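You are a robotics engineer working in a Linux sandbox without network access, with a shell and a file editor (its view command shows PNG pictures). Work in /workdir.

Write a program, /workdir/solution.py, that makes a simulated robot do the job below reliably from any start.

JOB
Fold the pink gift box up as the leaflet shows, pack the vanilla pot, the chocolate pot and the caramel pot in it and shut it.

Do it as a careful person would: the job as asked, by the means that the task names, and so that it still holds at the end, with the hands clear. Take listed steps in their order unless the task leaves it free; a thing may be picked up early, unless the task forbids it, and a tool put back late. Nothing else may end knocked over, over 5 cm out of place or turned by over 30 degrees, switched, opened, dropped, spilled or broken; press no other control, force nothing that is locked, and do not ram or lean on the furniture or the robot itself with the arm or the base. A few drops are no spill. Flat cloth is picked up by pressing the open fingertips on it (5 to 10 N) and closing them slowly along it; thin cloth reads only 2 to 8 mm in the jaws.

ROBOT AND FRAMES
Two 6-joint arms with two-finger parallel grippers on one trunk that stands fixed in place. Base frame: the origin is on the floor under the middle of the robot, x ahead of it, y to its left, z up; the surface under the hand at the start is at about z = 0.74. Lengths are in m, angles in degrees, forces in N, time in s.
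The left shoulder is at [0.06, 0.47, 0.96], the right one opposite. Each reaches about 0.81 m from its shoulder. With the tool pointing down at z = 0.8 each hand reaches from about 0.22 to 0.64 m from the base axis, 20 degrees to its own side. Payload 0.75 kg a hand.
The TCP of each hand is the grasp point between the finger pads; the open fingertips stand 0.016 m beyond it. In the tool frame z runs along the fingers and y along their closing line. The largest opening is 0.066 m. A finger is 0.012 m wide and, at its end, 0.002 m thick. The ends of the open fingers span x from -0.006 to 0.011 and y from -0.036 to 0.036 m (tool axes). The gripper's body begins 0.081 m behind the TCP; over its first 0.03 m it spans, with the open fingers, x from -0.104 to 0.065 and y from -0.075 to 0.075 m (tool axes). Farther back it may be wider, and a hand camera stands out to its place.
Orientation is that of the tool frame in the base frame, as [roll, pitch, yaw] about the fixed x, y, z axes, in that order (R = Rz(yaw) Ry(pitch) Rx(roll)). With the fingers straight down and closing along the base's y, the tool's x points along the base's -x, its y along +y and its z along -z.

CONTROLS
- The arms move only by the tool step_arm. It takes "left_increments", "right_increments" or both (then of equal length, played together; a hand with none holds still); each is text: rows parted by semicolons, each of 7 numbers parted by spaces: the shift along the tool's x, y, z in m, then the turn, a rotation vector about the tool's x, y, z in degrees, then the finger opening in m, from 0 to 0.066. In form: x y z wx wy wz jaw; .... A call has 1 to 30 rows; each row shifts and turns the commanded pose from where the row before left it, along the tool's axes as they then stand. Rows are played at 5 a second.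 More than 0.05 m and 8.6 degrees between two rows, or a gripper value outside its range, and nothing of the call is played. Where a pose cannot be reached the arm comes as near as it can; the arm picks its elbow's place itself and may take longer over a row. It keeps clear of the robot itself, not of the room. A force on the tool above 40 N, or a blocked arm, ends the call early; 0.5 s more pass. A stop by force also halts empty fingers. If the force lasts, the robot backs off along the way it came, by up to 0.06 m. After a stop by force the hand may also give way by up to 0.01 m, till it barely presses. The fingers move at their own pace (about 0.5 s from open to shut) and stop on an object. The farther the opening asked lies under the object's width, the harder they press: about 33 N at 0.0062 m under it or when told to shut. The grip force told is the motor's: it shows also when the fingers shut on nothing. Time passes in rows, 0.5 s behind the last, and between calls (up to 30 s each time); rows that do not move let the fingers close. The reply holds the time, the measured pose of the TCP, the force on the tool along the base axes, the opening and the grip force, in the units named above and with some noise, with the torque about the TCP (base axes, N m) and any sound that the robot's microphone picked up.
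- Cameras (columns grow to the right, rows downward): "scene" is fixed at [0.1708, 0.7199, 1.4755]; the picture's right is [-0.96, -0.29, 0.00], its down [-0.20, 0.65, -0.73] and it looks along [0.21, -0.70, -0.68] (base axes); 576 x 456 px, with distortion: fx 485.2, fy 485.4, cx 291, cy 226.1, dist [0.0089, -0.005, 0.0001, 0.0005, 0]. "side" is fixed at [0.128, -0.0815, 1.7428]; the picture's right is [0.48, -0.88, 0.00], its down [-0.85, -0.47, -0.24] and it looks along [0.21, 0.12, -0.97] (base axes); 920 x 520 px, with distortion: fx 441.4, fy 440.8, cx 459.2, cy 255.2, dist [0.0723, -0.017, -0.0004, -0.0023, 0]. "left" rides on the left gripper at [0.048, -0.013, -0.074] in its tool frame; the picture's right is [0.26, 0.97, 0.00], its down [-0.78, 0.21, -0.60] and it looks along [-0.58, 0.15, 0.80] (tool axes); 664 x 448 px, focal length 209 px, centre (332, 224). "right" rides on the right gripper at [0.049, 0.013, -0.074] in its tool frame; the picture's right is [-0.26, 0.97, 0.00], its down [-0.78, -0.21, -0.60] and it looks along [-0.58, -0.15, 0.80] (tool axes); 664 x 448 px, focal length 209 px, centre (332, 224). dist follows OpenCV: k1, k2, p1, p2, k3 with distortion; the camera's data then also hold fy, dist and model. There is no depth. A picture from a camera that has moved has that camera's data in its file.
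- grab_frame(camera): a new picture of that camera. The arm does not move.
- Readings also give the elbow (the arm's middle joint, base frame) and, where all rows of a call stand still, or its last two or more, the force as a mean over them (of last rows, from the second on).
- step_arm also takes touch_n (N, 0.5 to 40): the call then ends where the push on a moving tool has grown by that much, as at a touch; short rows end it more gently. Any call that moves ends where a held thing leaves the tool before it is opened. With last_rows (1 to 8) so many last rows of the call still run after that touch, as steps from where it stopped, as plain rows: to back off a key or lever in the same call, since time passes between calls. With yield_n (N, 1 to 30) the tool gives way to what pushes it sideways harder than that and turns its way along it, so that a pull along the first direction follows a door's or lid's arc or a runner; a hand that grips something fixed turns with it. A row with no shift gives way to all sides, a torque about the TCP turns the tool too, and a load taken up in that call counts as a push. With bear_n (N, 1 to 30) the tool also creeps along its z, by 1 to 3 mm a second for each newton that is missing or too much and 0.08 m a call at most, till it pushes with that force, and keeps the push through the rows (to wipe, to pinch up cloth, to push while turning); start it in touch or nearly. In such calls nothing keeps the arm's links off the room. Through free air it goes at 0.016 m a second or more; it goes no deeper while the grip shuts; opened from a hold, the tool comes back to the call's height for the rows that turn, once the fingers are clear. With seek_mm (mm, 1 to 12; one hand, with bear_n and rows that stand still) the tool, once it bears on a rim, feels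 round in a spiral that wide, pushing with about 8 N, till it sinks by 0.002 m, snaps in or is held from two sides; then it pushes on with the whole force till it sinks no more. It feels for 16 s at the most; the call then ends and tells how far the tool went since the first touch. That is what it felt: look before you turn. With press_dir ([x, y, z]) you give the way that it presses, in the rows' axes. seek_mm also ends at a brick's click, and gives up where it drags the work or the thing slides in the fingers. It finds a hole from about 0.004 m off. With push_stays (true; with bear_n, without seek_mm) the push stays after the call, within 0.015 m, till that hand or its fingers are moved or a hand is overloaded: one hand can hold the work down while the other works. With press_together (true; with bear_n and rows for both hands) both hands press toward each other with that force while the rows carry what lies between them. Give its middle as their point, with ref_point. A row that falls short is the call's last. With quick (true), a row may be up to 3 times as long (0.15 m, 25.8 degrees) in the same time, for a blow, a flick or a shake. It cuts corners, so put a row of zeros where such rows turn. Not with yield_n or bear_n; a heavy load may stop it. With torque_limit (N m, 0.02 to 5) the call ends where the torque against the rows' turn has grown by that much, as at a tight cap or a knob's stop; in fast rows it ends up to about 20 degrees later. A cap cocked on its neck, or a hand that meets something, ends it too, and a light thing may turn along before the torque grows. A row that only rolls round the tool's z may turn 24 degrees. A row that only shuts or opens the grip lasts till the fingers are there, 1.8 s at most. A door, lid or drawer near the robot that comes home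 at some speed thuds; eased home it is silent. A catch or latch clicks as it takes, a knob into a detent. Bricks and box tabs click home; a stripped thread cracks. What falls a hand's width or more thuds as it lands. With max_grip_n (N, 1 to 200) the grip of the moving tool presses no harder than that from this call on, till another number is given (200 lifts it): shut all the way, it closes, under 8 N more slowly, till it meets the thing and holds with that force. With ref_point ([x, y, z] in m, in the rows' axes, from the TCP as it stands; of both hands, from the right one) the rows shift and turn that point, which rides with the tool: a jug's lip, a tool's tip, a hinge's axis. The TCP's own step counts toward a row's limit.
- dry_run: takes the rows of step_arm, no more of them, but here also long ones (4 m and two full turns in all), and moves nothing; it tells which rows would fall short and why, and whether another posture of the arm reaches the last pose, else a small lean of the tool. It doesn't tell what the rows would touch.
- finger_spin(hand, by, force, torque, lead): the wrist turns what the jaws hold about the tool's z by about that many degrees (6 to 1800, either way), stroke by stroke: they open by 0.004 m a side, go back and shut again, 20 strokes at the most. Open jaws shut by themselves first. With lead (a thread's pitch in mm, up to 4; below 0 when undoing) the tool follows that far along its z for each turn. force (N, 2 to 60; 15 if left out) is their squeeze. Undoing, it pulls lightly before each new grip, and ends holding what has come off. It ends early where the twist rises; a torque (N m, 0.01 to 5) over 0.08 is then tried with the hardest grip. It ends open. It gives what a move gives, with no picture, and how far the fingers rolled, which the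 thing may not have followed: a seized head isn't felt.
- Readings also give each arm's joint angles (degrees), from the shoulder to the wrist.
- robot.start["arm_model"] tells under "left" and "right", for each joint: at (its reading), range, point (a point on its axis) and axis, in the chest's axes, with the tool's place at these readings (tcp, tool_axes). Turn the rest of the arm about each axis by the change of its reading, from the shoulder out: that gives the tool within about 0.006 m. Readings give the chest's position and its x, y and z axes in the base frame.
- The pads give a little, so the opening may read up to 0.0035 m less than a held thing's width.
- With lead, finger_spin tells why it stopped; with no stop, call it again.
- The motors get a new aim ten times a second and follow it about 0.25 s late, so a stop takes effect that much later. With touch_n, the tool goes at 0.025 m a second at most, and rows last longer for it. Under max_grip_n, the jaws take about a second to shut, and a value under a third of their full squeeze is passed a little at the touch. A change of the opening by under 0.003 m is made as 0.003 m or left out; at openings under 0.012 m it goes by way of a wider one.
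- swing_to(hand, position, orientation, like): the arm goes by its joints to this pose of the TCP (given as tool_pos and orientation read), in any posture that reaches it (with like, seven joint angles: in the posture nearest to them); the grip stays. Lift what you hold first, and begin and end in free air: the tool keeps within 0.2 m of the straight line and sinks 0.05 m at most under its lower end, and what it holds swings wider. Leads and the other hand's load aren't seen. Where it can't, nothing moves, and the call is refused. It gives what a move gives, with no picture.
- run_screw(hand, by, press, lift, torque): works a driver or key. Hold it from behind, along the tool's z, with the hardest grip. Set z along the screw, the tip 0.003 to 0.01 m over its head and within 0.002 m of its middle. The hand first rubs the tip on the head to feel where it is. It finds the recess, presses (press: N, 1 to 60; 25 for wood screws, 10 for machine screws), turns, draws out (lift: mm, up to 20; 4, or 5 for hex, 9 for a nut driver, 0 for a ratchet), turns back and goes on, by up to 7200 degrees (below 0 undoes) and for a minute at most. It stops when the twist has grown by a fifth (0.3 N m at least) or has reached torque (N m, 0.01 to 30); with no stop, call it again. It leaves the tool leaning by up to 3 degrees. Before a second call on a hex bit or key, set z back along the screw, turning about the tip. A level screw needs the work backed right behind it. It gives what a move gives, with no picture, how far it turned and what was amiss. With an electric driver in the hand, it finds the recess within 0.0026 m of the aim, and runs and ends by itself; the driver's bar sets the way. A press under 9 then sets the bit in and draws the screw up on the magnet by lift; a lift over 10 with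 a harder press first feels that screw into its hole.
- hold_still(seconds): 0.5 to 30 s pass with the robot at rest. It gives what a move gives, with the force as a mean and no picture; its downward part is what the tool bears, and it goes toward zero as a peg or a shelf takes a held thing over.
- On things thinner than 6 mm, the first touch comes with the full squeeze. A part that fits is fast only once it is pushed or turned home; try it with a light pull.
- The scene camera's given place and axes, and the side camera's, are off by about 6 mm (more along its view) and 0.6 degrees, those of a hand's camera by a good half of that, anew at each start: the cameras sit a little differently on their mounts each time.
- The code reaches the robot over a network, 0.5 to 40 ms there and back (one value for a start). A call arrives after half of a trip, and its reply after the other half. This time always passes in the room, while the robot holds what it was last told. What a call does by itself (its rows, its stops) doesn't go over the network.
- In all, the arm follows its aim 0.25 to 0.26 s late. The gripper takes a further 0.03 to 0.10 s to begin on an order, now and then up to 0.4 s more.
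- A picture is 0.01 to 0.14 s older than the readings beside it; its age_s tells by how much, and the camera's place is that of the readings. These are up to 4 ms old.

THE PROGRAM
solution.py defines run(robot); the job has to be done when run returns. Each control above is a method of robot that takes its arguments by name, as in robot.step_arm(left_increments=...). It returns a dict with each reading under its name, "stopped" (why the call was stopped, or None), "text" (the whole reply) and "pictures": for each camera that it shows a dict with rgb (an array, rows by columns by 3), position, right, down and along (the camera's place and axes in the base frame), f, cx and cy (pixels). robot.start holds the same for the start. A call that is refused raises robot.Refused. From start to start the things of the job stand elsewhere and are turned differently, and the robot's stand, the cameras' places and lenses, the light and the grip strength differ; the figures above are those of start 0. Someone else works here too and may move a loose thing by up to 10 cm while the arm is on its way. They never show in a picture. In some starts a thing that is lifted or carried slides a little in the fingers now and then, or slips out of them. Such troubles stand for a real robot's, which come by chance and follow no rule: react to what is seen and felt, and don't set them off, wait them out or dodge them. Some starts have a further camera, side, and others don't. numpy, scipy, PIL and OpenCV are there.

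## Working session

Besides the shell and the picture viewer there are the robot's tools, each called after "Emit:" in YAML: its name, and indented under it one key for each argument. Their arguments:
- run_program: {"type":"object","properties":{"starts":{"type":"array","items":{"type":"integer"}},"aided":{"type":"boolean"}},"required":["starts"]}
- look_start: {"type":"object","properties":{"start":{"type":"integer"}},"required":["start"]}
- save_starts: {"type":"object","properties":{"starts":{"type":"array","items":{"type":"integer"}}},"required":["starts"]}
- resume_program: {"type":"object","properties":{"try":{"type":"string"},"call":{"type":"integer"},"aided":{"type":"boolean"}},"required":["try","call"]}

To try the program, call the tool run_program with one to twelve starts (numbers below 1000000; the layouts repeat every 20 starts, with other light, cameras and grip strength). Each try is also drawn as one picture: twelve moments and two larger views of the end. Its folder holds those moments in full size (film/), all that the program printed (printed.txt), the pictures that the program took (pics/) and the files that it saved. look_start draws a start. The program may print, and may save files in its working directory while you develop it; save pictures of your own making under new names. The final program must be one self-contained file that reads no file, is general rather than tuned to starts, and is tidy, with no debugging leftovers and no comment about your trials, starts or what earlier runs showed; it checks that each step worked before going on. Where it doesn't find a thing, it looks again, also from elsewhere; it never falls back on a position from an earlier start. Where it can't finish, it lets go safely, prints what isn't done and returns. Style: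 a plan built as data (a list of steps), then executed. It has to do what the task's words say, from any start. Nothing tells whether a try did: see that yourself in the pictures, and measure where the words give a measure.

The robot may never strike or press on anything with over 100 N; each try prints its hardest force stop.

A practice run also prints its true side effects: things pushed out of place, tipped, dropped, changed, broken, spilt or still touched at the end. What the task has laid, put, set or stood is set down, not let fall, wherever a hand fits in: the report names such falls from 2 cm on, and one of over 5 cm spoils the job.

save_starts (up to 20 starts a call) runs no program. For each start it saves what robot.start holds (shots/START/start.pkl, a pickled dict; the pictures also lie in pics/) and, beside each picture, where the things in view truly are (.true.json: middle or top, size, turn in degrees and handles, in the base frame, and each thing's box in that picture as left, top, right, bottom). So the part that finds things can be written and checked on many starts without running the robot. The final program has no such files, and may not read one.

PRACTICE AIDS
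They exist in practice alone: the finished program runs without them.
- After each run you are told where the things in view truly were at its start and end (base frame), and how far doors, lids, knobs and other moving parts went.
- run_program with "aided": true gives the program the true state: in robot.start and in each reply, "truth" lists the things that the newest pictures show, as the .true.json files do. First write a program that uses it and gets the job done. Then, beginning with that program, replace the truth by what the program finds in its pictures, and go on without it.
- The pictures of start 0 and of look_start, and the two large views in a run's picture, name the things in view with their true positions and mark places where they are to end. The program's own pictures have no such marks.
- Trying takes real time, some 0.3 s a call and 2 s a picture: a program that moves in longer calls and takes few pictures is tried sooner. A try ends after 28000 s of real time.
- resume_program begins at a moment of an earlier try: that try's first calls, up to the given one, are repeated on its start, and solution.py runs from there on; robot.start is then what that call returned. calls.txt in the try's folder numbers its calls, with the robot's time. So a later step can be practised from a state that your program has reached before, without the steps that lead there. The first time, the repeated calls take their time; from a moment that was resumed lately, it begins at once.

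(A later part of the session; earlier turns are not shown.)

```bash
cd /workdir; cat src/p3_arm.py src/p4_worker.py
```

```text
from p2_vision import *


# ---------------------------------------------------------------- moving

# A waypoint: the true pose of the fingertips' middle, the opening, and the force (N) to push with.
Spot = namedtuple("Spot", "pose jaw push", defaults=(None, np.zeros(3)))
JOINT_STIFFNESS = np.array([75, 240, 300, 60, 140, 15])
SAG = np.radians([0, -0.125, -0.1, -0.42, -0.2, -1.2])
FRICTION = np.radians([[0.16, 0.28, 0.25, 0.2, 0.21, 0.13], [0, 0.06, 0.04, 0, 0, 0]])


def between(a, b, share):
    return frame(a[:3, 3] + share * (b[:3, 3] - a[:3, 3]), a[:3, :3] @ turn(share * turn_of(inv(a) @ b)))


def distance(a, b, step, swing):
    """How many steps of that length (m) and swing (degrees) lie between two poses."""
    return max(norm(a[:3, 3] - b[:3, 3]) / step, np.degrees(norm(turn_of(inv(a) @ b))) / swing)


class Arm:
    """One arm: its readings, and commands that lead it by as much as its joints' friction holds it back."""

    def __init__(self, hand, chain, start):
        self.hand, self.chain, self.lag = hand, chain, np.zeros((2, 6))
        self.read(start)
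        self.command, self.jaw, self.push, self.aim = self.pose, self.width, np.zeros(3), self.joints

    def read(self, reply):
        hand = self.hand
        axes = Rotation.from_euler("xyz", reply[hand + "_orientation"], degrees=True).as_matrix()
        self.pose = frame(reply[hand + "_tool_pos"], axes)
        self.joints = self.chain.solve(self.pose, np.radians(reply[hand + "_joint angles"])[Chain.JOINTS])[0]
        self.width, self.grip = reply[hand + "_gripper_width"], reply[hand + "_grasp_force"]
        self.force = np.array(reply[hand + "_wrist_force"])

    def dead_band(self, joints):
        """Least and greatest lead of the command at which each joint stays at rest."""
        tool, points, axes = self.chain.forward(joints)
        masses = [(0.35 * points[1] + 0.65 * points[2], 0.9, 2), ((points[2] + points[3]) / 2, 0.32, 3),
                  ((points[3] + points[4]) / 2, 0.41, 4), ((points[4] + points[5]) / 2, 0.12, 5),
                  (apply(tool, (-0.02, 0, -0.105)), 0.95, 6)]
        load = np.array([sum(m * np.cross(c - points[j], (0, 0, -9.81)) @ axes[j] for c, m, k in masses if j < k)
                         for j in range(6)])
        sag, friction = SAG * load, FRICTION[0] + FRICTION[1] * np.abs(load)
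        return np.array([sag - friction, sag + friction]) + self.lag

    def give(self, joints, push):
        """How far the joints yield when the fingertips push with that force."""
        tool, points, axes = self.chain.forward(joints)
        return np.cross(axes, (tool @ TIP)[:3, 3] - points) @ push / JOINT_STIFFNESS

    def origin(self):
        """Where the next move begins: a pushing arm goes on from its aim, a free one from where it is."""
        return self.aim if self.push.any() else self.joints

    def astray(self):
        return norm((self.chain.forward(self.aim)[0] - self.pose)[:3, 3])

    def rows(self, path, before):
        """Text rows for a path of (joint angles, jaw, push) that begins at the given joint angles."""
        before = before + self.give(before, self.push)
        lead = self.chain.solve(self.command, before)[0] - before
        rows = []
        for self.aim, self.jaw, self.push in path:
            give = self.give(self.aim, self.push)
            joints = self.aim + give
            low, high = self.dead_band(joints)
            lead = np.clip(np.clip(lead, low, high) + 6 * (joints - before) + 0.4 * give, low, high)
            pose = self.chain.forward(joints + lead)[0]
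            pose = between(self.command, pose, 1 / max(1, distance(self.command, pose, 0.048, 8.4)))
            step = inv(self.command) @ pose
            rows.append(" ".join("%.6f" % n for n in (*step[:3, 3], *np.degrees(turn_of(step)), self.jaw)))
            self.command, before = pose, joints
        self.leading = (lead - low) / (high - low)
        return "; ".join(rows)

    def learn(self):
        """After a free move: what is left of the error is the joints' sag in this posture."""
        if np.abs(self.aim - self.joints).max() < np.radians(1.5):
            share = 0.2 + 0.5 * np.array([1 - self.leading, self.leading])
            lag = np.clip(self.lag + share * (self.aim - self.joints), -0.01, 0.01)
            low, high = self.dead_band(self.joints) - self.lag + lag
            self.lag = lag + np.outer([-0.5, 0.5], np.maximum(np.radians(0.1) - (high - low), 0))


class Rig:
    """The robot, moved in terms of where its fingertips truly are."""

    def __init__(self, robot):
        self.robot, start = robot, robot.start
        chest = frame(start["chest position"], np.transpose(start["chest axes"]))
        self.chains = {h: Chain(start["arm_model"][h], chest) for h in HANDS}
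        self.arms = {h: Arm(h, self.chains[h], start) for h in HANDS}
        self.tracker = Tracker(self.chains)
        self.reply, self.clicks = start, 0

    def take(self, reply):
        self.reply = reply
        self.clicks += any(line.startswith("heard") and "click" in line for line in reply["text"].splitlines())
        for arm in self.arms.values():
            arm.read(reply)

    def wait(self, seconds):
        self.take(self.robot.hold_still(seconds=seconds))

    def anchor(self, hand):
        """Rows only shift the commanded pose. A swing to where the hand is makes that pose known."""
        arm = self.arms[hand]
        goal = arm.chain.forward(arm.joints + arm.dead_band(arm.joints).mean(0))[0]
        try:
            self.take(self.robot.swing_to(
                hand=hand, position=goal[:3, 3].tolist(), like=self.reply[hand + "_joint angles"],
                orientation=Rotation.from_matrix(goal[:3, :3]).as_euler("xyz", True).tolist()))
        except self.robot.Refused:
            goal = arm.pose
        arm.command, arm.aim, arm.push = goal, arm.joints, np.zeros(3)

    def picture(self, camera):
        data = self.robot.grab_frame(camera=camera)["pictures"][camera]
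        return Picture(camera, data, {h: a.joints for h, a in self.arms.items()},
                       {h: a.width for h, a in self.arms.items()})

    def tip(self, hand):
        """True pose of the point midway between the fingertips."""
        return self.tracker.tool(hand, self.arms[hand].joints) @ TIP

    def joints_for(self, hand, tip, near):
        tracker = self.tracker
        offsets, play = tracker.x[tracker.OFFSETS[hand]], nudge(tracker.x[tracker.PLAY[hand]])
        joints, miss = self.chains[hand].solve(tip @ inv(TIP) @ inv(play), near + offsets, safe=True)
        return joints - offsets, miss

    def straight_path(self, hand, way, step=25 * MM, swing=5.5):
        """Joint angles, opening and push, row by row through the waypoints; and the worst miss."""
        arm, path, worst = self.arms[hand], [], 0
        joints = arm.origin()
        here = Spot(self.tracker.tool(hand, joints) @ TIP, arm.jaw, arm.push)
        for spot in way:
            spot = spot._replace(jaw=here.jaw if spot.jaw is None else spot.jaw)
            count = int(max(distance(here.pose, spot.pose, step, swing), norm(spot.push - here.push) / 6)) + 1
            for share in np.arange(1, count + 1) / count:
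                goal, miss = self.joints_for(hand, between(here.pose, spot.pose, share), joints)
                parts, worst = int(np.degrees(np.abs(goal - joints).max()) / 12) + 1, max(worst, miss)
                path += [(q, spot.jaw, here.push + share * (spot.push - here.push))
                         for q in np.linspace(joints, goal, parts + 1)[1:]]
                joints = goal
            here = spot
        return path, worst

    def joint_path(self, hand, way):
        """Like straight_path, but each joint turns evenly: for long ways through free air."""
        arm, path = self.arms[hand], []
        joints, jaw = arm.origin(), arm.jaw
        for spot in way:
            tool = spot.pose @ inv(TIP)
            alike = distance(arm.chain.forward(joints)[0], tool, 0.15, 12) < 1
            goal, miss = self.joints_for(hand, spot.pose, joints if alike else arm.chain.posture(tool))
            poses = [arm.chain.forward(q)[0] for q in np.linspace(joints, goal, 9)]
            count = int(max(8 * max(distance(a, b, 30 * MM, 6.5) for a, b in zip(poses, poses[1:])),
                            np.degrees(np.abs(goal - joints).max()) / 12)) + 1
            jaw = jaw if spot.jaw is None else spot.jaw
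            path += [(q, jaw, np.zeros(3)) for q in np.linspace(joints, goal, count + 1)[1:]]
            joints = goal
        return path, miss

    def send(self, **arguments):
        """One step_arm call. If it doesn't run its course, both commanded poses have to be made known again."""
        try:
            self.take(self.robot.step_arm(**arguments))
            stopped = self.reply["stopped"]
        except self.robot.Refused as refusal:
            stopped = str(refusal)
        if stopped or any(arm.astray() > 45 * MM for arm in self.arms.values()):
            for hand in HANDS:
                self.anchor(hand)
            raise Trouble(stopped or "an arm is held up")

    def play(self, paths, free=False, **options):
        """Play the hands' paths together. After a free move, one that touches nothing firm, the arms learn."""
        count = max(len(path) for path in paths.values())
        paths = {hand: path + path[-1:] * (count - len(path)) for hand, path in paths.items()}
        for first in range(0, count, 30):
            rows = {}
            for hand, path in paths.items():
                arm = self.arms[hand]
                rows[hand + "_increments"] = arm.rows(path[first:first + 30], arm.aim if first else arm.origin())
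            self.send(**rows, **options)
        if free:
            for hand in paths:
                self.arms[hand].learn()
from p3_arm import *


# ---------------------------------------------------------------- working at the box

def tool_axes(yaw=0.0, lean_u=0.0, lean_v=0.0):
    """Tool axes in the box frame. At yaw 0 the jaws close along u with the camera in front;
    the leans (degrees) tip the gripper's body toward +u and +v."""
    return turn(np.radians([-lean_v, lean_u, 0.0])) @ turn(np.radians(yaw + 90) * W) @ np.diag([-1.0, 1, -1])


def axes_from(body, camera):
    """Tool axes with the gripper's body in one direction from the tips, and its camera toward another."""
    z = -unit(body)
    x = unit(camera - z * (camera @ z))
    return np.c_[x, np.cross(z, x), z]


def jaw_line(axes, toward):
    """The closing line of the jaws, pointing that way."""
    return axes[:, 1] * np.sign(axes[:, 1] @ toward)


class Aim(namedtuple("Aim", "point axes jaw push", defaults=(None, 0))):
    """A waypoint in the box frame (mm): the point midway between the fingertips, the tool's axes,
    the opening (None keeps it) and the push (N; a number pushes down)."""

    def moved(self, u=0, v=0, w=0):
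        return self._replace(point=np.add(self.point, (u, v, w)))

    def back(self, length):
        return self._replace(point=self.point - length * self.axes[:, 2])

    def opened(self, jaw):
        return self._replace(jaw=jaw)

    def pushing(self, push):
        return self._replace(push=push)


class Worker(Rig):
    """Moves and looks, all relative to the box."""
    PARKING = {LEFT: (0.31, 0.39, 0.90), RIGHT: (0.31, -0.15, 0.92)}
    LEAST_MATCH = 0.68

    def __init__(self, robot):
        super().__init__(robot)
        self.engaged = dict.fromkeys(HANDS)
        self.packed = []
        for hand in HANDS:
            self.anchor(hand)

    def angle(self, name):
        return self.tracker.angle(name)

    def width(self, hand):
        return self.arms[hand].width / MM

    def spot(self, aim):
        desk = self.tracker.desk()
        push = -aim.push * W if np.isscalar(aim.push) else desk[:3, :3] @ aim.push
        return Spot(desk @ frame(np.multiply(aim.point, MM), aim.axes), None if aim.jaw is None else aim.jaw * MM, push)

    def aim_at(self, pose):
        pose = inv(self.tracker.desk()) @ pose
        return Aim(pose[:3, 3] / MM, pose[:3, :3])

    def here(self, hand):
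        return self.aim_at(self.tip(hand))

    def gap_to(self, hand, aim):
        return norm(self.here(hand).point - aim.point)

    # ---- moving

    def both(self, ways, step=25, swing=5.5, slack=5, **options):
        """Straight moves of one or both hands through their aims, in steps of that many mm and degrees."""
        paths = {}
        for hand, way in ways.items():
            paths[hand], miss = self.straight_path(hand, [self.spot(aim) for aim in way], step * MM, swing)
            if miss > slack * MM:
                raise Trouble(f"the {hand} hand cannot reach there")
        self.play(paths, **options)

    def go(self, hand, *aims, **options):
        self.both({hand: aims}, **options)

    def glide(self, hand, *aims, **options):
        """A move that meets nothing but air or a loose flap."""
        self.go(hand, *aims, free=True, **options)

    def settle(self, hand, *aims, tries=1, **options):
        """Glide, then make good what is left of the error."""
        self.glide(hand, *aims, **options)
        for _ in range(tries):
            if self.gap_to(hand, aims[-1]) > 0.8:
                self.glide(hand, aims[-1])

    def squeeze(self, hand, jaw, rows=4, **options):
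        """Move the jaws alone."""
        arm = self.arms[hand]
        arm.jaw = jaw * MM
        self.send(**{hand + "_increments": "; ".join([f"0 0 0 0 0 0 {arm.jaw:.4f}"] * rows)}, **options)

    def pinch(self, hands, aim_for):
        """Shut the jaws on a sheet of card, and check that it is between them."""
        self.both({hand: [aim_for(hand).opened(jaw) for jaw in (22, 12, 4, 0, 0, 0)] for hand in hands}, max_grip_n=200)
        for hand in hands:
            self.engaged[hand] = "pinch"
            if not 0.4 < self.width(hand) < 4:
                raise Trouble(f"the {hand} hand missed the card")

    def withdraw(self, hand, length=70):
        """Open the jaws a little and draw the hand back along its fingers."""
        if self.engaged[hand]:
            self.engaged[hand] = None
            here, jaw = self.here(hand), min(self.width(hand) + 16, 66)
            self.go(hand, here.opened(jaw), here, here.back(10), here.back(length), slack=np.inf, max_grip_n=200)

    def obstacles(self, hand):
        other = self.arms[OTHER[hand]]
        parts = np.vstack([(part[:, None] + part).reshape(-1, 3) / 2 for part in hand_parts(other.width)])
        return np.vstack([self.tracker.faces(), apply(self.tracker.tool(other.hand, other.joints), parts)]
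                         + [cap + POT_SKIN for cap in self.tracker.pots.values()])

    def parking(self, hand):
        axes = turn(-np.pi / 2 * W) @ tool_axes(0, -8 if hand == LEFT else 8)
        return self.aim_at(frame(self.PARKING[hand], axes)).opened(66)

    def travel(self, hand, aim):
        """A long way through free air, by the shortest of some routes that keeps well off everything."""
        self.withdraw(hand)
        other = OTHER[hand]
        if not self.engaged[other] and SIDE[hand] * (aim.point - self.here(other).point)[0] < 110:
            self.park(other)
        here, points, best = self.here(hand), self.obstacles(hand), (np.inf, None)
        for detour, height in lattice((0, 1), (0, 100, 140, 180, 220)):
            rise, drop = (a.moved(w=max(height - a.point[2], 0)) for a in (here, aim))
            way = [rise] + [self.parking(hand)] * int(detour) + [drop, aim]
            path, miss = self.joint_path(hand, [self.spot(a) for a in way])
            if miss > 5 * MM:
                continue
            gaps = np.array([clearance(self.tracker.tool(hand, joints), jaw, points) for joints, jaw, _ in path]) / MM
            best = min(best, (len(path) + (np.maximum(20 - gaps, 0) ** 2).sum() / 10, path), key=lambda b: b[0])
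            if gaps.min() > 20:
                break
        if best[1] is None:
            raise Trouble(f"the {hand} hand cannot reach there")
        self.play({hand: best[1]}, free=True)
        if self.gap_to(hand, aim) > 6:
            self.anchor(hand)
            self.glide(hand, aim)

    def park(self, hand):
        if self.gap_to(hand, self.parking(hand)) > 20:
            self.travel(hand, self.parking(hand))

    def approach(self, hand, aim):
        """Travel to a place near the work and look from there; follow the box if it has moved."""
        for _ in range(3):
            self.travel(hand, aim)
            self.look(hand)
            if self.gap_to(hand, aim) < 15:
                return
        raise Trouble("the box keeps moving")

    def hold_floor(self, hand, aim):
        """Pin the box to the table with one shut hand."""
        if self.engaged[hand] != "floor" or self.gap_to(hand, aim) > 8:
            self.travel(hand, aim.moved(w=100).pushing(0))
            self.engaged[hand] = "floor"
            self.glide(hand, aim.moved(w=14).pushing(0))
            self.go(hand, aim.moved(w=0.5).pushing(0), aim, step=6)

    def slide_box(self, place, press, drag=0.0):
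        """With both hands on it, slide the box to a place (x, y), squared to the robot."""
        tracker = self.tracker
        goal = frame((*place, tracker.x[2]), turn(-np.pi / 2 * W))
        holds = {hand: self.here(hand) for hand in HANDS}
        for _ in range(2):
            start = tracker.desk()
            shares = np.linspace(0, 1, int(distance(start, goal, 5 * MM, 1.5)) + 2)
            paths = {}
            for hand, hold in holds.items():
                local = frame(hold.point * MM, hold.axes)
                push = unit((goal @ local - start @ local)[:3, 3]) * drag - press * W
                way = [Spot(between(start, goal, share) @ local, None, push) for share in shares]
                paths[hand] = self.straight_path(hand, way + [Spot(goal @ local, None, -press * W)])[0]
            self.play(paths)
            left, right = (self.tip(hand)[:3, 3] for hand in HANDS)
            span, held = right - left, holds[RIGHT].point - holds[LEFT].point
            yaw = np.arctan2(span[1], span[0]) - np.arctan2(held[1], held[0])
            middle = (left + right - turn(yaw * W) @ (holds[LEFT].point + holds[RIGHT].point) * MM) / 2
            tracker.reset([0, 1, 5], [3 * MM, 3 * MM, 0.03], [*middle[:2], yaw])
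            if distance(tracker.desk(), goal, 4 * MM, 1.5) < 1:
                break

    # ---- looking

    def look(self, *cameras, folds=()):
        """Bring the belief up to date. Folds that were just worked on come with their likely angles.
        If the box is not as believed, all cameras look and the whole table is searched."""
        tracker, pictures = self.tracker, [self.picture(camera) for camera in cameras]
        tracker.loosen(2 * MM)
        likely, former, before = dict(folds), {name: self.angle(name) for name in folds}, tracker.belief()
        if tracker.locate(pictures, likely, former).match < self.LEAST_MATCH:
            pictures += [self.picture(camera) for camera in (*HANDS, "scene") if camera not in cameras]
            fits = []
            for guess in [None, likely] + [former] * bool(folds):
                tracker.believe(before)
                if guess is not None:
                    for name, angle in guess.items():
                        tracker.expect(name, angle, 5)
                    tracker.search_box(pictures)
                fits.append(tracker.locate(pictures, guess or likely, likely if guess is former else former))
            tracker.believe(max(fits, key=lambda fit: fit.score).belief)
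        return pictures[0]

    def inspect(self, hand, **folds):
        """After work on some folds: draw back and see where they have come to rest."""
        self.withdraw(hand)
        if self.width(hand) < 60:
            self.glide(hand, self.here(hand).opened(66), slack=np.inf)
        self.look(hand, "scene", folds={name.replace("_", " "): angle for name, angle in folds.items()})
```

```bash
cd /workdir; cat src/p5_skills.py src/p6_ends.py
```

```text
from p4_worker import *


# ---------------------------------------------------------------- the flat blank

FOLDING_PLACE, CLOSING_PLACE, PACKING_PLACE = (0.346, 0.176), (0.348, 0.125), (0.345, 0.06)
SET_SECONDS = 8
FLOOR_HOLDS = {"flat": Aim((75, 25, 1), tool_axes(-70, 22, -10), 0, 14),
               RIGHT: Aim((75, -8, 1), tool_axes(180, 22, -10), 0, 16),
               LEFT: Aim((-55, 0, 1), tool_axes(90, -8, -3), 0, 14)}


def find_blank(job):
    """Find the flat blank and set the cameras by it; from the parking places if it doesn't show from here."""
    tracker = job.tracker
    for attempt in range(2):
        pictures = [job.picture(camera) for camera in (*HANDS, "scene")]
        before = tracker.belief()
        for picture in pictures[:2]:
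            tracker.seat_camera(picture)
        tracker.search_box(pictures)
        if tracker.update(pictures, 45) > 0.7:
            return
        tracker.believe(before)
        job.both({hand: [job.parking(hand).moved(w=60 + 40 * attempt)] for hand in HANDS}, slack=np.inf)
    raise Trouble("the blank is not in sight")


def off_place(job, place, shift, swing):
    """Whether the box lies farther than that from a place, or more turned than that from square."""
    return distance(job.tracker.desk(), frame((*place, TABLE_Z), turn(-np.pi / 2 * W)), shift, swing) > 1


def drag_blank(job):
    """Slide the blank under two shut hands to where both arms reach all of it."""
    holds = {LEFT: Aim((-142, 0, 1.5), tool_axes(0, -8, 3), 0), RIGHT: Aim((142, 0, 1.5), tool_axes(0, 18, 3), 0)}
    for hand in HANDS:
        if job.angle("front") > 5:
            job.travel(hand, holds[hand].moved(w=100).opened(66))
    for _ in range(8):
        for height, jaw in ((100, 66), (30, 40)):
            job.both({hand: [aim.moved(w=height).opened(jaw)] for hand, aim in holds.items()}, free=True, slack=30)
            before = job.tracker.desk()
            job.look(*HANDS)
            if height == 30 and not off_place(job, FOLDING_PLACE, 7 * MM, 2.5):
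                return
            if distance(job.tracker.desk(), before, 20 * MM, 6) > 1:
                job.both({hand: [job.here(hand).moved(w=100 - height)] for hand in HANDS}, slack=30)
                break
        else:
            job.both({hand: [aim.moved(w=12)] for hand, aim in holds.items()}, free=True)
            job.both({hand: [aim, aim.pushing(7)] for hand, aim in holds.items()}, step=6)
            job.slide_box(FOLDING_PLACE, press=7, drag=5)
            job.both({hand: [aim, aim.moved(w=15)] for hand, aim in holds.items()})
    raise Trouble("the blank does not stay in place")


def pry(job, name, edge, outward, roll, grip):
    """Start a flap that lies flat: one fingertip stands on the card, the other nips the flap's
    edge, and the hand rolls about the first."""
    heel = np.array([*edge, 0]) - 65.5 * outward
    upright = tool_axes(90 if outward[1] else 0)

    def aim(width, angle, lift=0):
        way = outward * cos(angle) + W * sin(angle)
        return Aim(heel + way * (2 + width / 2) + lift * W, turn(np.cross(outward, W) * np.radians(angle)) @ upright, width)

    if edge[0] < 0:
        job.hold_floor(RIGHT, FLOOR_HOLDS["flat"])
    else:
        job.park(RIGHT)
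    job.approach(LEFT, aim(66, 0, 50))
    for angle in (-1.4, -2.2, -0.8, -2.8):
        job.settle(LEFT, aim(66, angle, 9), tries=2, max_grip_n=grip)
        job.engaged[LEFT] = "pry"
        job.go(LEFT, aim(66, angle, 1.5), aim(66, angle).pushing(14), step=4)
        press = 14 + np.clip(27 - norm(job.arms[LEFT].force), -5, 5)
        job.go(LEFT, aim(66, angle).pushing(press))
        job.squeeze(LEFT, 42)
        width = job.width(LEFT)
        if width > 56:
            break
        job.go(LEFT, aim(width, angle, 7))
    for angles, least in ((np.r_[ramp(angle, 1, 0.3), ramp(1, 3, 0.5), ramp(3, 14, 1)], 56),
                          (ramp(14, roll, 1.5), 47), ([roll] * 16, 47)):
        if job.width(LEFT) > least:
            job.go(LEFT, *[aim(width - 7 * (a / 42) ** 2, a).opened(42).pushing(press) for a in angles])
            angle = angles[-1]
    width = job.width(LEFT)
    wider = min(width + 7, 66)
    job.go(LEFT, aim(width, angle, 0.5).pushing(0.3 * press), aim(wider, angle, 4), aim(wider, angle, 10),
           aim(wider, angle / 2, 45), aim(66, 0, 70))
    job.engaged[LEFT] = None
    job.inspect(LEFT, **{name: max(angle / 2, 0)})


# ---------------------------------------------------------------- front and back walls, ears

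def wall_frame(wall, angle):
    """The foot of a long wall at that angle, the way up it, and its inner side."""
    way = V if wall == "back" else -V
    return 51 * way + 0.75 * W, way * cos(angle) + W * sin(angle), W * cos(angle) - way * sin(angle)


def fold_front(job):
    """Push the front wall well past upright with one finger, so that it springs back to about upright."""
    axes = tool_axes(90, -20, -3)

    def aim(angle, gap=0, force=0):
        foot, up, inner = wall_frame("front", angle)
        hang = np.interp(angle, [20, 50], [8, 13]) * wall_frame("front", max(angle, 90))[1]
        tip = foot + 55.8 * up - hang - np.interp(angle, [20, 90, 150], [0, 0.75, 3.3]) * inner + 22 * U - gap * V
        return Aim(tip + 33 * jaw_line(axes, V), axes, 66, force * inner + np.interp(angle, [30, 70], [3, 0]) * V * (force > 0))

    job.hold_floor(RIGHT, FLOOR_HOLDS["flat"])
    job.approach(LEFT, aim(job.angle("front"), 7).moved(w=60))
    start = max(job.angle("front"), 13)
    job.glide(LEFT, aim(start, 7).moved(w=15))
    job.settle(LEFT, aim(start, 7))
    job.engaged[LEFT] = "push"
    job.go(LEFT, aim(start, 0, 0.5), step=4)
    job.go(LEFT, *[aim(angle, 0, np.interp(angle, [20, 160], [1, 4])) for angle in ramp(start, 151, 3)])
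    job.wait(SET_SECONDS)
    job.go(LEFT, *[aim(angle, 0, 1) for angle in ramp(151, 100, 4)], aim(95, 8))
    for side in HANDS:
        job.tracker.expect(side + " front ear", -11, 4)
    job.inspect(LEFT, front=86)


def from_left(angle, tilt, rise=0):
    """Tool axes that come from the left at a sheet that slopes up to the back, with the jaws across it."""
    _, up, inner = wall_frame("back", angle)
    return axes_from(cos(rise) * (sin(tilt) * up - cos(tilt) * U) + sin(rise) * inner, up)


def raise_back(job):
    """Slip a finger under the left wing and on under the lid, and swing lid and back wall upright."""
    def aim(angle, u=-80):
        _, up, inner = wall_frame("back", angle)
        axes = from_left(angle, np.interp(angle, [0, 90], [0, 35]), np.interp(angle, [0, 45, 90], [36, 18, 12]))
        return Aim((u, 51, 6 * cos(angle)) + 115 * up + 30 * jaw_line(axes, inner), axes, 60)

    job.hold_floor(RIGHT, FLOOR_HOLDS[RIGHT])
    start = job.angle("back") * (job.angle("back") > 6)
    job.approach(LEFT, aim(start, -168).moved(w=35))
    job.settle(LEFT, aim(start, -160), tries=3)
    job.engaged[LEFT] = "push"
    job.go(LEFT, aim(start), step=8)
    job.go(LEFT, *[aim(angle) for angle in ramp(start, 90, 5)])
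    job.wait(SET_SECONDS)
    job.go(LEFT, *[aim(angle) for angle in ramp(90, 50, 5)], aim(50, -140))
    job.tracker.expect("left wing", job.angle("left wing"), 8)
    job.inspect(LEFT, back=48)


def crease_back(job):
    """Pinch the lid near its hinge and fold the back wall far over; the lid bends back and stays out of the way."""
    def aim(angle, lid, effort=0):
        foot, up, inner = wall_frame("back", angle)
        push = np.interp(angle, [50, 100, 128, 151], [0, 5, 5, 0]) * inner - np.interp(angle, [65, 90, 128, 151], [0, 11, 8, 0]) * W
        return Aim(foot + 55.8 * up - 84 * U + 20 * wall_frame("back", angle + lid)[1], from_left(angle + lid, 40), 0, effort * push)

    job.hold_floor(RIGHT, FLOOR_HOLDS[RIGHT])
    job.approach(LEFT, aim(job.angle("back"), job.angle("lid")).opened(60).back(90))
    start, lid = job.angle("back"), job.angle("lid")
    job.engaged[LEFT] = "pinch"
    job.settle(LEFT, aim(start, lid).opened(50))
    job.pinch([LEFT], lambda _: aim(start, lid))
    job.go(LEFT, *[aim(*both, 1) for both in ramp((start, lid), (128, -62), 3)])
    job.look(RIGHT, folds={"back": 122, "lid": -56})
    if job.angle("back") < 106:
        raise Trouble("the back wall has not come over")
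    job.park(RIGHT)
    job.go(LEFT, *[aim(*both, 1) for both in ramp((128, -62), (151, -65), 3)])
    job.wait(SET_SECONDS)
    job.go(LEFT, *[aim(*both) for both in ramp((151, -65), (90, -39), 3)])
    job.withdraw(LEFT, 100)
    job.tracker.loosen(4 * MM)
    job.tracker.expect("left wing", 12, 6)
    job.inspect(LEFT, back=80, lid=-34)


def fold_ear(job, hand, wall):
    """Push an ear well past its place with the shut fingers while the other hand pins the floor."""
    name, out = f"{hand} {wall} ear", SIDE[hand] * U

    def aim(angle, gap=0):
        foot, up, inner = wall_frame(wall, job.angle(wall))
        along, outer = out * cos(angle) + inner * sin(angle), out * sin(angle) - inner * cos(angle)
        point = (foot + 103.5 * out + np.interp(angle, [0, 150], [29, 25]) * up
                 + np.interp(angle, [0, 50], [41, 38]) * along + (4.5 + gap) * outer)
        if wall == "front":
            axes = tool_axes(95, SIDE[hand] * 22, np.interp(angle, [0, 130], [0, 4]))
        elif hand == LEFT:
            axes = tool_axes(105, np.interp(angle, [0, 60], [-40, -36]), np.interp(angle, [0, 130], [-10, -20]))
        else:
            axes = tool_axes(70, np.interp(angle, [0, 90], [36, 22]), np.interp(angle, [0, 130], [0, -20]))
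        return Aim(point, axes, 0)

    if job.engaged[hand]:
        job.park(hand)
    job.hold_floor(OTHER[hand], FLOOR_HOLDS[OTHER[hand]])
    job.approach(hand, aim(job.angle(name), 10).back(70).opened(66))
    start = job.angle(name)
    job.glide(hand, aim(start, 10).back(40))
    job.engaged[hand] = "push"
    job.settle(hand, aim(start, 10))
    for first, last in ((start, max(start, 60)), (max(start, 60), 100), (100, 150)):
        job.glide(hand, *[aim(angle) for angle in ramp(first, last, 8)])
    job.wait(SET_SECONDS)
    job.glide(hand, *[aim(angle) for angle in ramp(150, 90, 8)], aim(90, 10))
    job.inspect(hand, **{name: 85, wall: min(job.angle(wall), 78 if wall == "front" else 70)})


def stand_wall(job, wall):
    """Pinch a long wall's left ear and bring the wall upright; the back wall is held there, and with it the box."""
    back = wall == "back"

    def aim(angle):
        foot, up, inner = wall_frame(wall, angle)
        lean = -14 + 0.9 * (92 - angle) if back else 2 - 0.9 * (92 - angle)
        return Aim(foot - 103.5 * U + (2.6 if back else 30) * up + 32.5 * inner, tool_axes(180, 0, lean), 0)

    job.park(RIGHT)
    job.approach(LEFT, aim(job.angle(wall)).moved(w=100 if back else 75).opened(66))
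    start, end = min(job.angle(wall), 88), 92 if back else 95
    job.engaged[LEFT] = "pinch"
    job.settle(LEFT, aim(start).moved(w=55).opened(30), aim(start).moved(w=20), aim(start).opened(30))
    job.pinch([LEFT], lambda _: aim(start))
    job.go(LEFT, *[aim(angle).pushing(4 * (angle - start) / (end - start)) for angle in ramp(start, end, 2)])
    job.tracker.expect(f"left {wall} ear", 90, 2)
    if back:
        job.go(LEFT, aim(end).pushing(16))
        job.tracker.expect(wall, 91, 2)
        job.engaged[LEFT] = "ear"
    else:
        job.wait(SET_SECONDS)
        job.go(LEFT, aim(90))
        job.inspect(LEFT, front=87)
from p5_skills import *


# ---------------------------------------------------------------- the end walls
# These moves lie in a plane across the end: places are (outward from the box's middle, up), in mm.

def slope(angle):
    return np.array([cos(angle), sin(angle)])


def end_aim(hand, tip, width, lean, push=0):
    """The outer fingertip at a place, the other a width inward of it, the hand leaning outward."""
    side = SIDE[hand]
    forward = np.interp(lean, [0, 28, 44], [-13, -2, 0]) if hand == LEFT else np.interp(lean, [0, 20, 44], [-18, -8, 2])
    out, up = np.array(tip) - width / 2 * slope(-lean)
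    axes = turn(side * np.radians(lean) * V) @ tool_axes(0, 0, forward)
    return Aim(np.array([side * out, -8 if hand == LEFT else 0, up]), axes, width, push)


def ridge(outer, top):
    """Where the top strip meets the inner wall, for these angles of outer wall and strip."""
    return np.array([105.8, 0.75]) + 55.9 * slope(outer) + 5 * slope(outer + top)


def clamp_end(job, hand, push=12):
    """Grip a locked end wall low down, which presses it home and holds the box."""
    def aim(height, jaw):
        return end_aim(hand, (103.3, height), 0, 0).opened(jaw)

    if job.engaged[hand] != "end":
        job.approach(hand, aim(95, 66))
        job.engaged[hand] = "end"
        job.glide(hand, aim(70, 30), aim(20, 30))
        job.go(hand, aim(8, 30), aim(5, 12), aim(3, 12).pushing(min(push, 4)))
        job.go(hand, *[aim(3, 0).pushing(min(push, 6))] * 3, aim(2, 0).pushing(push), max_grip_n=200)


def hold_for_end(job, hand):
    """The other hand holds the box: by the back ear while no end is locked, then by the locked end."""
    if hand == LEFT:
        clamp_end(job, RIGHT)
    elif job.engaged[LEFT] != "ear":
        stand_wall(job, "back")


def raise_end(job, hand):
    """Scoop the inner wall up, pinch it and pull the outer wall up by it."""
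    def scoop(angle):
        return end_aim(hand, ridge(np.interp(angle, [25, 63], [0, 4]), 5) + 54.3 * slope(angle) - 17 * slope(63), 30, 27)

    def pull(outer):
        inner = np.interp(outer, [4, 40, 80], [63, 75, 90])
        return end_aim(hand, ridge(outer, 5) + 39 * slope(inner), 0, 90 - inner)

    hold_for_end(job, hand)
    start = end_aim(hand, (230, 7), 30, 27)
    job.approach(hand, start.moved(w=100).opened(66))
    job.glide(hand, start.moved(w=15))
    job.settle(hand, start)
    job.engaged[hand] = "pinch"
    job.go(hand, *[scoop(angle) for angle in ramp(22, 63, 4)],
           *[end_aim(hand, ridge(4, 5) + 39 * slope(63), width, 27) for width in (20, 10, 1)],
           pull(4), pull(4), pull(4), max_grip_n=200)
    if not 0.4 < job.width(hand) < 4:
        raise Trouble(f"the {hand} hand missed the inner wall")
    job.go(hand, *[pull(angle) for angle in ramp(4, 80, 4)])
    if hand == RIGHT:
        job.slide_box(CLOSING_PLACE, press=2)
        job.go(LEFT, job.here(LEFT).moved(w=-1).pushing(16))
    job.wait(SET_SECONDS)
    job.go(hand, *[pull(angle) for angle in ramp(80, 48, 6)], pull(48).opened(40))
    job.withdraw(hand, 40)
    job.inspect(hand, **{hand + " outer": 42, hand + " inner": 25})


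def roll_over(job, hand):
    """Push the outer wall upright and the inner wall over and down, till both stand between the jaws."""
    def by_inner_tip(out, up, width, lean):
        return end_aim(hand, (out, up) + width * slope(-lean), width, lean)

    start = by_inner_tip(195, 72, 0, 25)
    job.travel(hand, start.moved(w=50))
    job.glide(hand, start)
    job.engaged[hand] = "push"
    for leg in ([(170, 74, 0, 25), (150, 84, 0, 27), (130, 90, 0, 30)], [(112, 91, 20, 36), (96, 87, 45, 44)],
                [(83, 77, 54, 44), (74, 66, 46, 34)], [(69, 55, 41, 20), (69, 44, 39, 8)]):
        job.glide(hand, *[by_inner_tip(*place) for place in leg], step=6, swing=4)
    job.glide(hand, end_aim(hand, (107.5, 42), 32, -2))
    for name, angle, spread in (("outer", 88, 3), ("top", 18, 10), ("inner", 125, 10)):
        job.tracker.expect(f"{hand} {name}", angle, spread)
    job.look(hand)


def slide_down(job, hand, grip, push):
    """Clamp both walls lightly near the top and rub down: the inner wall goes along and bends the strip over."""
    def aim(height, force=0):
        return end_aim(hand, (106.5, height), 6.5, -2, force).opened(0)

    job.glide(hand, *[end_aim(hand, (107, 44), width, -2) for width in (28, 22, 16, 12, 9)], max_grip_n=grip)
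    job.go(hand, *[aim(44)] * 14)
    clicks = job.clicks
    job.go(hand, aim(43, 8), aim(42, 16), step=1)
    for height in (41, 40, 39, 37, 35):
        if job.clicks == clicks:
            job.go(hand, *[aim(height, push)] * 6, step=1)


def roll_strip(job, hand, lean=56, height=38):
    """Lean far out, nip the strip's ridge against the outer wall, and roll the hand upright to turn the strip in."""
    def aim(lean, strip, gap=0, push=0):
        width = (np.array([106, height]) - ridge(90, strip)) @ slope(-lean) + 0.75
        return end_aim(hand, (106, height), width + gap, lean, push)

    here = job.here(hand).point[2]
    loose = end_aim(hand, (106.5, here), 6, 0)
    job.go(hand, loose.opened(0), loose.opened(12), *[aim(angle, 30, 8) for angle in (5, 20, 42, lean)],
           step=6, swing=4, max_grip_n=22)
    job.glide(hand, aim(lean, 30, 8))
    job.go(hand, aim(lean, 30, 4), aim(lean, 30, 0, 2), *[aim(lean, 35, 0, 10).opened(0)] * 5)
    clicks = job.clicks
    for angle in ramp(lean, 12, 9):
        job.go(hand, aim(angle, min(95, 35 + 1.4 * (lean - angle)), 0, 10).opened(0), swing=2)
    if job.clicks == clicks:
        job.wait(6)
    last = end_aim(hand, (106, 40), 8, 12)
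    job.go(hand, last.opened(0), last.opened(24), end_aim(hand, (103.3, 45), 0, 0).opened(30), max_grip_n=200)


def lock_end(job, hand):
    """Roll the inner wall over and work the strip round till the tab clicks into the floor."""
    hold_for_end(job, hand)
    clicks = job.clicks
    roll_over(job, hand)
    for grip, push in ((19, 26), (17, 24), (21, 26), (15, 24)):
        if job.clicks == clicks:
            slide_down(job, hand, grip, push)
        if job.clicks == clicks:
            roll_strip(job, hand)
    job.withdraw(hand)
    if job.clicks > clicks:
        for name in ("front", "back", hand + " outer", hand + " front ear", hand + " back ear"):
            job.tracker.expect(name, 89.5, 0.7)
        job.tracker.expect(hand + " top", 94, 2)
        job.tracker.expect(hand + " inner", 85, 2)
        job.inspect(hand, **{hand + " outer": 89.5})
    else:
        job.inspect(hand, **{hand + " outer": 60, hand + " top": 40, hand + " inner": 80})
        raise Trouble("the tab has not clicked")


def slide_to_pots(job):
    """Take the box by both ends to where the right hand reaches all of its floor."""
    for hand in HANDS:
        clamp_end(job, hand, push=2)
    job.slide_box(PACKING_PLACE, press=2)
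    for hand in HANDS:
        job.withdraw(hand, 100)
    job.park(LEFT)
    job.inspect(RIGHT)
    if norm(job.tracker.x[:2] - PACKING_PLACE) > 20 * MM:
        raise Trouble("the box has not come along")
```

```bash
cd /workdir; cat src/p7_pots.py src/p8_lid.py src/p9_plan.py
```

```text
from p6_ends import *


# ---------------------------------------------------------------- the pots

POTS = ("vanilla", "chocolate", "caramel")
CAP_HEIGHTS = TABLE_Z + POT_HEIGHT + np.array([BOARD_HEIGHT, 0])


def caps_outside(job, picture, middle, reach):
    """Pot caps on the board or the table, best first; what only looks round on the card is left out."""
    tracker, caps = job.tracker, []
    eye, poses = tracker.eye(picture)[:3, 3], tracker.poses()
    found = [cap for z in CAP_HEIGHTS for cap in tracker.caps_in(picture, np.r_[middle[:2], z], reach)]
    for score, place, colour in sorted(found, key=lambda cap: -cap[0] - 0.15 * (cap[1][2] == CAP_HEIGHTS[0])):
        on_card = np.isfinite(ray_hits(poses, eye, place[None])).any()
        if score > 0.55 and not on_card and all(norm(place - other) > 35 * MM for _, other, _ in caps):
            caps.append((score, place, colour))
    return caps


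def find_pots(job):
    """Find the three pots and tell them apart by their caps: vanilla is palest, chocolate darkest."""
    for shift in (None, (0, 0, 70), (-30, 70, 40), (60, 20, 70), (-60, 0, 100)):
        if shift:
            job.travel(RIGHT, job.parking(RIGHT).moved(*shift))
        caps = caps_outside(job, job.look(RIGHT), np.array([0.4, -0.17]), 0.2)[:3]
        if len(caps) == 3:
            caps.sort(key=lambda cap: cap[2][0] - cap[2][1])
            job.tracker.pots = {name: cap[1] for name, cap in zip(("chocolate", "caramel", "vanilla"), caps)}
            return
    raise Trouble("not all three pots are in sight")


def sight_pot(job, name):
    """Look at a loose pot again. The others keep the caps that are still at their places; it gets the nearest left."""
    pots = job.tracker.pots
    places = [place for _, place, _ in caps_outside(job, job.look(RIGHT), pots[name], 0.13)]
    missing = []
    for pot in [name] + [other for other in POTS if other != name and other not in job.packed]:
        near = [i for i, place in enumerate(places) if norm(place - pots[pot]) < 20 * MM]
        if near:
            pots[pot] = places.pop(near[0])
        else:
            missing.append(pot)
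    for pot in list(missing):
        if places:
            pots[pot] = places.pop(int(np.argmin([norm(place - pots[pot]) for place in places])))
            missing.remove(pot)
    return name not in missing


def cap_near(job, picture, place, reach):
    """The best cap close to a place, at about its height; None if there is none."""
    found = [cap for rise in (-9, -6, -3, 0, 3, 6) for cap in job.tracker.caps_in(picture, place + rise * MM * W, reach)]
    best = max(found, key=lambda cap: cap[0], default=None)
    return best[1] if best and best[0] > 0.55 else None


def pot_aim(cap, axes):
    return Aim(cap - 9 * W + 8 * axes[:, 2], axes)


def best_grasp(job, name, lean):
    """The grasp, turned about the pot's axis, that the arm reaches and that leaves most room for the fingers."""
    tracker, chain = job.tracker, job.chains[RIGHT]
    cap = job.aim_at(frame(tracker.pots[name])).point
    points = np.vstack([tracker.faces()] + [place + POT_SKIN for pot, place in tracker.pots.items() if pot != name])

    def cost(spin):
        tool = job.spot(pot_aim(cap, turn(np.radians(spin) * W) @ tool_axes(90, lean))).pose @ inv(TIP)
        hover = frame(45 * MM * W) @ tool
        joints, miss = job.joints_for(RIGHT, hover @ TIP, chain.posture(hover))
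        room = min(clearance(pose, 66 * MM, points) for pose in (tool, hover)) / MM
        return abs(spin) / 20 - min(room, 12) + 5 * miss / MM + max(20 - np.degrees(joints[4]), 0) / 2

    return pot_aim(cap, turn(np.radians(min(range(-90, 91, 15), key=cost)) * W) @ tool_axes(90, lean))


def pick_pot(job, name, lean):
    """Hover over the pot till two looks agree on its place, then grip and lift it."""
    pots, height = job.tracker.pots, 70
    for _ in range(8):
        job.travel(RIGHT, best_grasp(job, name, lean).moved(w=height).opened(66))
        before = pots[name]
        if not sight_pot(job, name):
            height = min(height + 50, 170)
        elif height == 35 and norm((pots[name] - before)[:2]) < 3 * MM:
            break
        else:
            height = 35
    else:
        raise Trouble(f"the {name} pot is not in sight")
    grasp = pot_aim(job.aim_at(frame(pots[name])).point, job.here(RIGHT).axes)
    job.engaged[RIGHT] = "pot"
    job.glide(RIGHT, grasp.moved(w=25))
    job.settle(RIGHT, grasp, step=10)
    if job.gap_to(RIGHT, grasp) > 4:
        raise Trouble(f"the fingers don't get down beside the {name} pot")
    job.go(RIGHT, *[grasp.opened(jaw) for jaw in (58, 30, 30, 30, 30, 30)], max_grip_n=25)
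    if not 44 < job.width(RIGHT) < 52:
        raise Trouble(f"the {name} pot is not between the fingers")
    job.go(RIGHT, grasp.moved(w=8), grasp.moved(w=72), step=12)
    return grasp.moved(w=72)


def pack_pot(job, name, u, lean):
    """Carry a pot in over the right end wall and set it down on the floor."""
    pots = job.tracker.pots
    job.park(LEFT)
    lifted = pick_pot(job, name, lean)
    axes, goal = tool_axes(90, lean), np.array([u, 1, (CARD + POT_HEIGHT) / MM])
    above = pot_aim(goal, axes).moved(w=75)
    job.glide(RIGHT, Aim((max(lifted.point[0], 190), above.point[1], above.point[2]), axes), above)
    pots[name] = job.spot(Aim(job.here(RIGHT).point + goal - pot_aim(goal, axes).point, axes)).pose[:3, 3]
    cap = cap_near(job, job.look(RIGHT), pots[name], 8 * MM)
    if job.width(RIGHT) < 44:
        raise Trouble(f"the {name} pot has left the fingers")
    held = job.here(RIGHT).point - job.aim_at(frame(pots[name] if cap is None else cap)).point
    down = Aim(goal + held, axes)
    job.settle(RIGHT, down.moved(w=50))
    job.glide(RIGHT, down.moved(w=10))
    job.go(RIGHT, down, down.moved(w=-2).pushing(3), step=3)
    job.go(RIGHT, *[job.here(RIGHT).opened(56)] * 4)
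    job.go(RIGHT, down.moved(w=30), down.moved(w=85), step=12)
    job.engaged[RIGHT] = None
    pots[name] = job.spot(Aim(goal, axes)).pose[:3, 3]
    cap = cap_near(job, job.look(RIGHT), pots[name], 12 * MM)
    if cap is None:
        raise Trouble(f"the {name} pot is not seen standing in the box")
    pots[name] = cap
    job.packed.append(name)
from p7_pots import *


# ---------------------------------------------------------------- the lid

def lid_frame(angle):
    """The lid's hinge, the way along the lid from it, and its inner side."""
    return np.array([0, 51, 56.55]), W * cos(angle) - V * sin(angle), -W * sin(angle) - V * cos(angle)


def wing_frame(hand, lid, angle):
    """A point on a wing's hinge, the way out along the wing, and its outer side."""
    foot, along, inner = lid_frame(lid)
    out = SIDE[hand] * U
    return foot + 97.5 * out + 67 * along, out * cos(angle) + inner * sin(angle), out * sin(angle) - inner * cos(angle)


def fold_wings(job):
    """Pinch both wings and fold first one, then the other well past square."""
    def aim(hand, lid, angle):
        point, out, _ = wing_frame(hand, lid, angle)
        return Aim(point + 29 * out, axes_from(cos(35) * lid_frame(lid)[1] + sin(35) * out, out), 0)

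    def present(hand):
        return aim(hand, job.angle("lid"), job.angle(hand + " wing"))

    for hand in HANDS:
        job.approach(hand, present(hand).back(60).opened(66))
    job.engaged = dict.fromkeys(HANDS, "pinch")
    for length in (30, 0, 0):
        job.both({hand: [present(hand).back(length).opened(40)] for hand in HANDS}, free=True)
    job.pinch(HANDS, present)
    state = job.angle("lid"), job.angle("left wing"), job.angle("right wing")
    for goal in ((-17, 55, 55), (-12, 115, 55), (-12, 55, 55), (-12, 55, 115), (-17, 68, 68)):
        job.both({hand: [aim(hand, angles[0], angles[1 + i]) for angles in ramp(state, goal, 5)]
                  for i, hand in enumerate(HANDS)})
        state = goal
        if max(goal) > 90:
            job.wait(6)
    job.both({hand: [aim(hand, -17, 68).opened(jaw).back(length) for jaw, length in ((10, 0), (30, 0), (30, 60), (66, 70))]
              for hand in HANDS})
    job.engaged = dict.fromkeys(HANDS)
    job.look(*HANDS, folds={"lid": -24, "left wing": 68, "right wing": 68})


def fold_tuck(job):
    """Pinch the tuck flap and fold it well past square, leaning the lid back to keep within the wrist's range."""
    def aim(lid, angle):
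        foot, along, _ = lid_frame(lid)
        out = lid_frame(lid + angle)[1]
        return Aim(foot + 99.2 * along - 50 * U + 39 * out, axes_from(out - U, U), 0)

    job.park(RIGHT)
    job.approach(LEFT, aim(job.angle("lid"), job.angle("tuck")).back(60).opened(66))
    lid, start = job.angle("lid"), job.angle("tuck")
    job.engaged[LEFT] = "pinch"
    job.settle(LEFT, aim(lid, start).back(30).opened(40), aim(lid, start).opened(40))
    job.pinch([LEFT], lambda _: aim(lid, start))
    job.go(LEFT, *[aim(np.interp(angle, [0, 45, 112], [lid, lid - 10, -70]), angle) for angle in ramp(start, 112, 5)])
    job.wait(6)
    job.go(LEFT, *[aim(*both) for both in ramp((-70, 112), (-33, 65), 5)])
    job.withdraw(LEFT, 55)
    job.tracker.loosen(3 * MM)
    job.inspect(LEFT, lid=-33, tuck=64)


def behind_lid(lid, twist):
    """The left hand with one fingertip behind the lid; with less twist the other one comes in on the wing."""
    foot, along, inner = lid_frame(lid)
    axes = tool_axes(90 - twist, -35, 6)
    return Aim(foot + 60 * along - 2.5 * inner - 82 * U - 21 * jaw_line(axes, V), axes, 42)


def enter_wings(job, end=50):
    """Swing the lid forward with both wings pressed in, till they are inside the end walls. The left hand stays."""
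    def on_wing(lid, angle, gap=0):
        point, out, outer = wing_frame(RIGHT, lid, angle)
        return Aim(point + 34 * out + (3 + gap) * outer, tool_axes(0, 36, 8), 0)

    job.park(RIGHT)
    upright = behind_lid(0, 65)
    job.approach(LEFT, upright.moved(-50, 110, 45).opened(66))
    job.glide(LEFT, upright.moved(0, 110, -6))
    job.engaged[LEFT] = "lid"
    job.glide(LEFT, upright.moved(0, 30, -6), behind_lid(5, 65), step=8)
    job.tracker.expect("lid", 0, 5)
    job.approach(RIGHT, on_wing(5, 68, 20).back(50).opened(66))
    job.engaged[RIGHT] = "push"
    job.glide(RIGHT, on_wing(5, 68, 10))
    state = 5, 65, 60
    for goal in ((8, 25, 100), (20, 25, 100), (35, 25, 100), (end, 42, 85)):
        states = ramp(state, goal, 4)
        job.both({LEFT: [behind_lid(lid, twist) for lid, twist, _ in states],
                  RIGHT: [on_wing(lid, wing) for lid, _, wing in states]}, free=True)
        state = goal
    job.go(RIGHT, on_wing(end, 85, 20), on_wing(end, 85, 40).moved(w=70).opened(66))
    job.engaged[RIGHT] = None
    job.look(RIGHT, "scene", folds={"lid": end - 6, "left wing": 88, "right wing": 88})


def enter_tuck(job, end=72):
    """Squeeze lid and tuck flap together between the fingertips, and lower them till the flap is inside the front wall."""
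    def aim(lid, angle):
        foot, along, inner = lid_frame(lid)
        _, out, under = lid_frame(lid + angle)
        corner = foot + 99.2 * along + 22 * U
        on_lid, on_flap = corner - 36 * along - 0.75 * inner, corner + 27 * out - 0.75 * under
        return Aim((on_lid + on_flap) / 2, axes_from(cos(10) * np.cross(U, unit(on_lid - on_flap)) + sin(10) * U, U),
                   norm(on_lid - on_flap))

    def by_lid_finger(lid, jaw):
        foot, along, inner = lid_frame(lid)
        axes = tool_axes(90, 10, np.interp(lid, [69, 90], [-22, -12]))
        return Aim(foot + 22 * U + 63 * along - 0.75 * inner - jaw / 2 * jaw_line(axes, V), axes, jaw)

    if job.engaged[LEFT] != "lid":
        enter_wings(job)
    job.approach(RIGHT, aim(50, job.angle("tuck")).back(60).opened(66))
    start = job.angle("tuck")
    job.glide(RIGHT, aim(50, start).back(15).opened(66))
    job.engaged[RIGHT] = "lid"
    job.glide(RIGHT, aim(50, start).opened(66), aim(50, start))
    job.park(LEFT)
    state = 50, start
    for goal in ((50, 85), (50, 102), (50, 119), (56, 119), (64, 117), (end, 113), (end, 113)):
        job.glide(RIGHT, *[aim(*both) for both in ramp(state, goal, 4)])
        state = goal
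    job.glide(RIGHT, by_lid_finger(end, 50), by_lid_finger(end, 66))
    job.glide(RIGHT, *[by_lid_finger(lid, 66) for lid in ramp(end, 82, 3)])
    job.inspect(RIGHT, lid=78, tuck=99)


def press_lid(job):
    """Press the lid's front edge down flush with the walls."""
    aim = Aim(np.array([15, -36, 58]), tool_axes(90, 10, -3), 0)
    job.travel(RIGHT, aim.moved(w=50))
    job.engaged[RIGHT] = "push"
    job.go(RIGHT, aim.moved(w=12), aim.moved(w=2).pushing(1), step=4)
    job.go(RIGHT, aim.pushing(3), *[aim.moved(w=-1).pushing(5)] * 10, step=2)
    job.withdraw(RIGHT, 80)
    for hand in HANDS:
        job.park(hand)
    job.wait(SET_SECONDS)
    job.look(*HANDS, "scene", folds={"lid": 90, "tuck": 90})
from p8_lid import *


# ---------------------------------------------------------------- the plan

# least: the angles that these folds must be seen to keep before the step counts as done.
Step = namedtuple("Step", "text action arguments least tries", defaults=((), {}, 3))
FOLDING_ACTIONS = (pry, fold_front, raise_back, crease_back, fold_ear, stand_wall)

PLAN = [
    Step("find the blank", find_blank),
    Step("find the pots", find_pots),
    Step("slide the blank between the hands", drag_blank),
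    Step("start the front wall", pry, ("front", (-40, -106.8), -V, 38, 12), {"front": 11}, 8),
    Step("raise the front wall", fold_front, (), {"front": 72}),
    Step("start the left wing", pry, ("left wing", (-146.8, 169), -U, 28, 6), {"left wing": 11}, 8),
    Step("start the left end", pry, ("left inner", (-221, 22), -U, 42, 6), {"left inner": 14}, 8),
    Step("start the right end", pry, ("right inner", (221, -22), U, 42, 6), {"right inner": 14}, 8),
    Step("lift the back wall", raise_back, (), {"back": 30}),
    Step("raise the back wall", crease_back, (), {"back": 64}),
    *[Step(f"fold in the {hand} {wall} ear", fold_ear, (hand, wall), {f"{hand} {wall} ear": 72})
      for hand in HANDS for wall in ("back", "front")],
    Step("stand the front wall upright", stand_wall, ("front",), {"front": 81}),
    Step("raise the right end wall", raise_end, (RIGHT,), {"right outer": 28}),
    Step("lock the right end wall", lock_end, (RIGHT,), {"right outer": 85}),
    Step("raise the left end wall", raise_end, (LEFT,), {"left outer": 28}),
    Step("lock the left end wall", lock_end, (LEFT,), {"left outer": 85}),
    Step("slide the box to the pots", slide_to_pots),
    Step("pack the vanilla pot", pack_pot, ("vanilla", -51, 28)),
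    Step("pack the chocolate pot", pack_pot, ("chocolate", 3, 18)),
    Step("pack the caramel pot", pack_pot, ("caramel", 57, 8)),
    Step("fold the lid's wings", fold_wings, (), {"left wing": 52, "right wing": 52}),
    Step("fold the tuck flap", fold_tuck, (), {"tuck": 48}),
    Step("put the wings inside the end walls", enter_wings, (), {"lid": 33, "left wing": 80, "right wing": 80}),
    Step("put the tuck flap inside the front wall", enter_tuck, (), {"lid": 66, "tuck": 88}),
    Step("press the lid shut", press_lid, (), {"lid": 87}),
]


def let_go(job):
    """Take both hands off the box, whatever they were doing."""
    for hand in HANDS:
        for action in (job.withdraw, job.park):
            try:
                action(hand)
            except Trouble as trouble:
                print(f"  while letting go: {trouble}")


def carry_out(job, step):
    """Try a step till it is seen to have worked; False if it never is."""
    for _ in range(step.tries):
        try:
            if step.action in FOLDING_ACTIONS and off_place(job, FOLDING_PLACE, 22 * MM, 9):
                drag_blank(job)
            step.action(job, *step.arguments)
        except Trouble as trouble:
            print(f"  {step.text}: {trouble}")
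            let_go(job)
            job.tracker.loosen(5 * MM)
            job.look(*HANDS, "scene", folds={name: job.angle(name) for name in step.least})
            continue
        short = [name for name, least in step.least.items() if job.angle(name) < least]
        if not short:
            return True
        print(f"  {step.text}: not folded far enough: {', '.join(short)}")
    return False


def run(robot):
    job = Worker(robot)
    for number, step in enumerate(PLAN):
        if not carry_out(job, step):
            let_go(job)
            print("Not done:", "; ".join(left.text for left in PLAN[number:]))
            return
        print("Done:", step.text)
```

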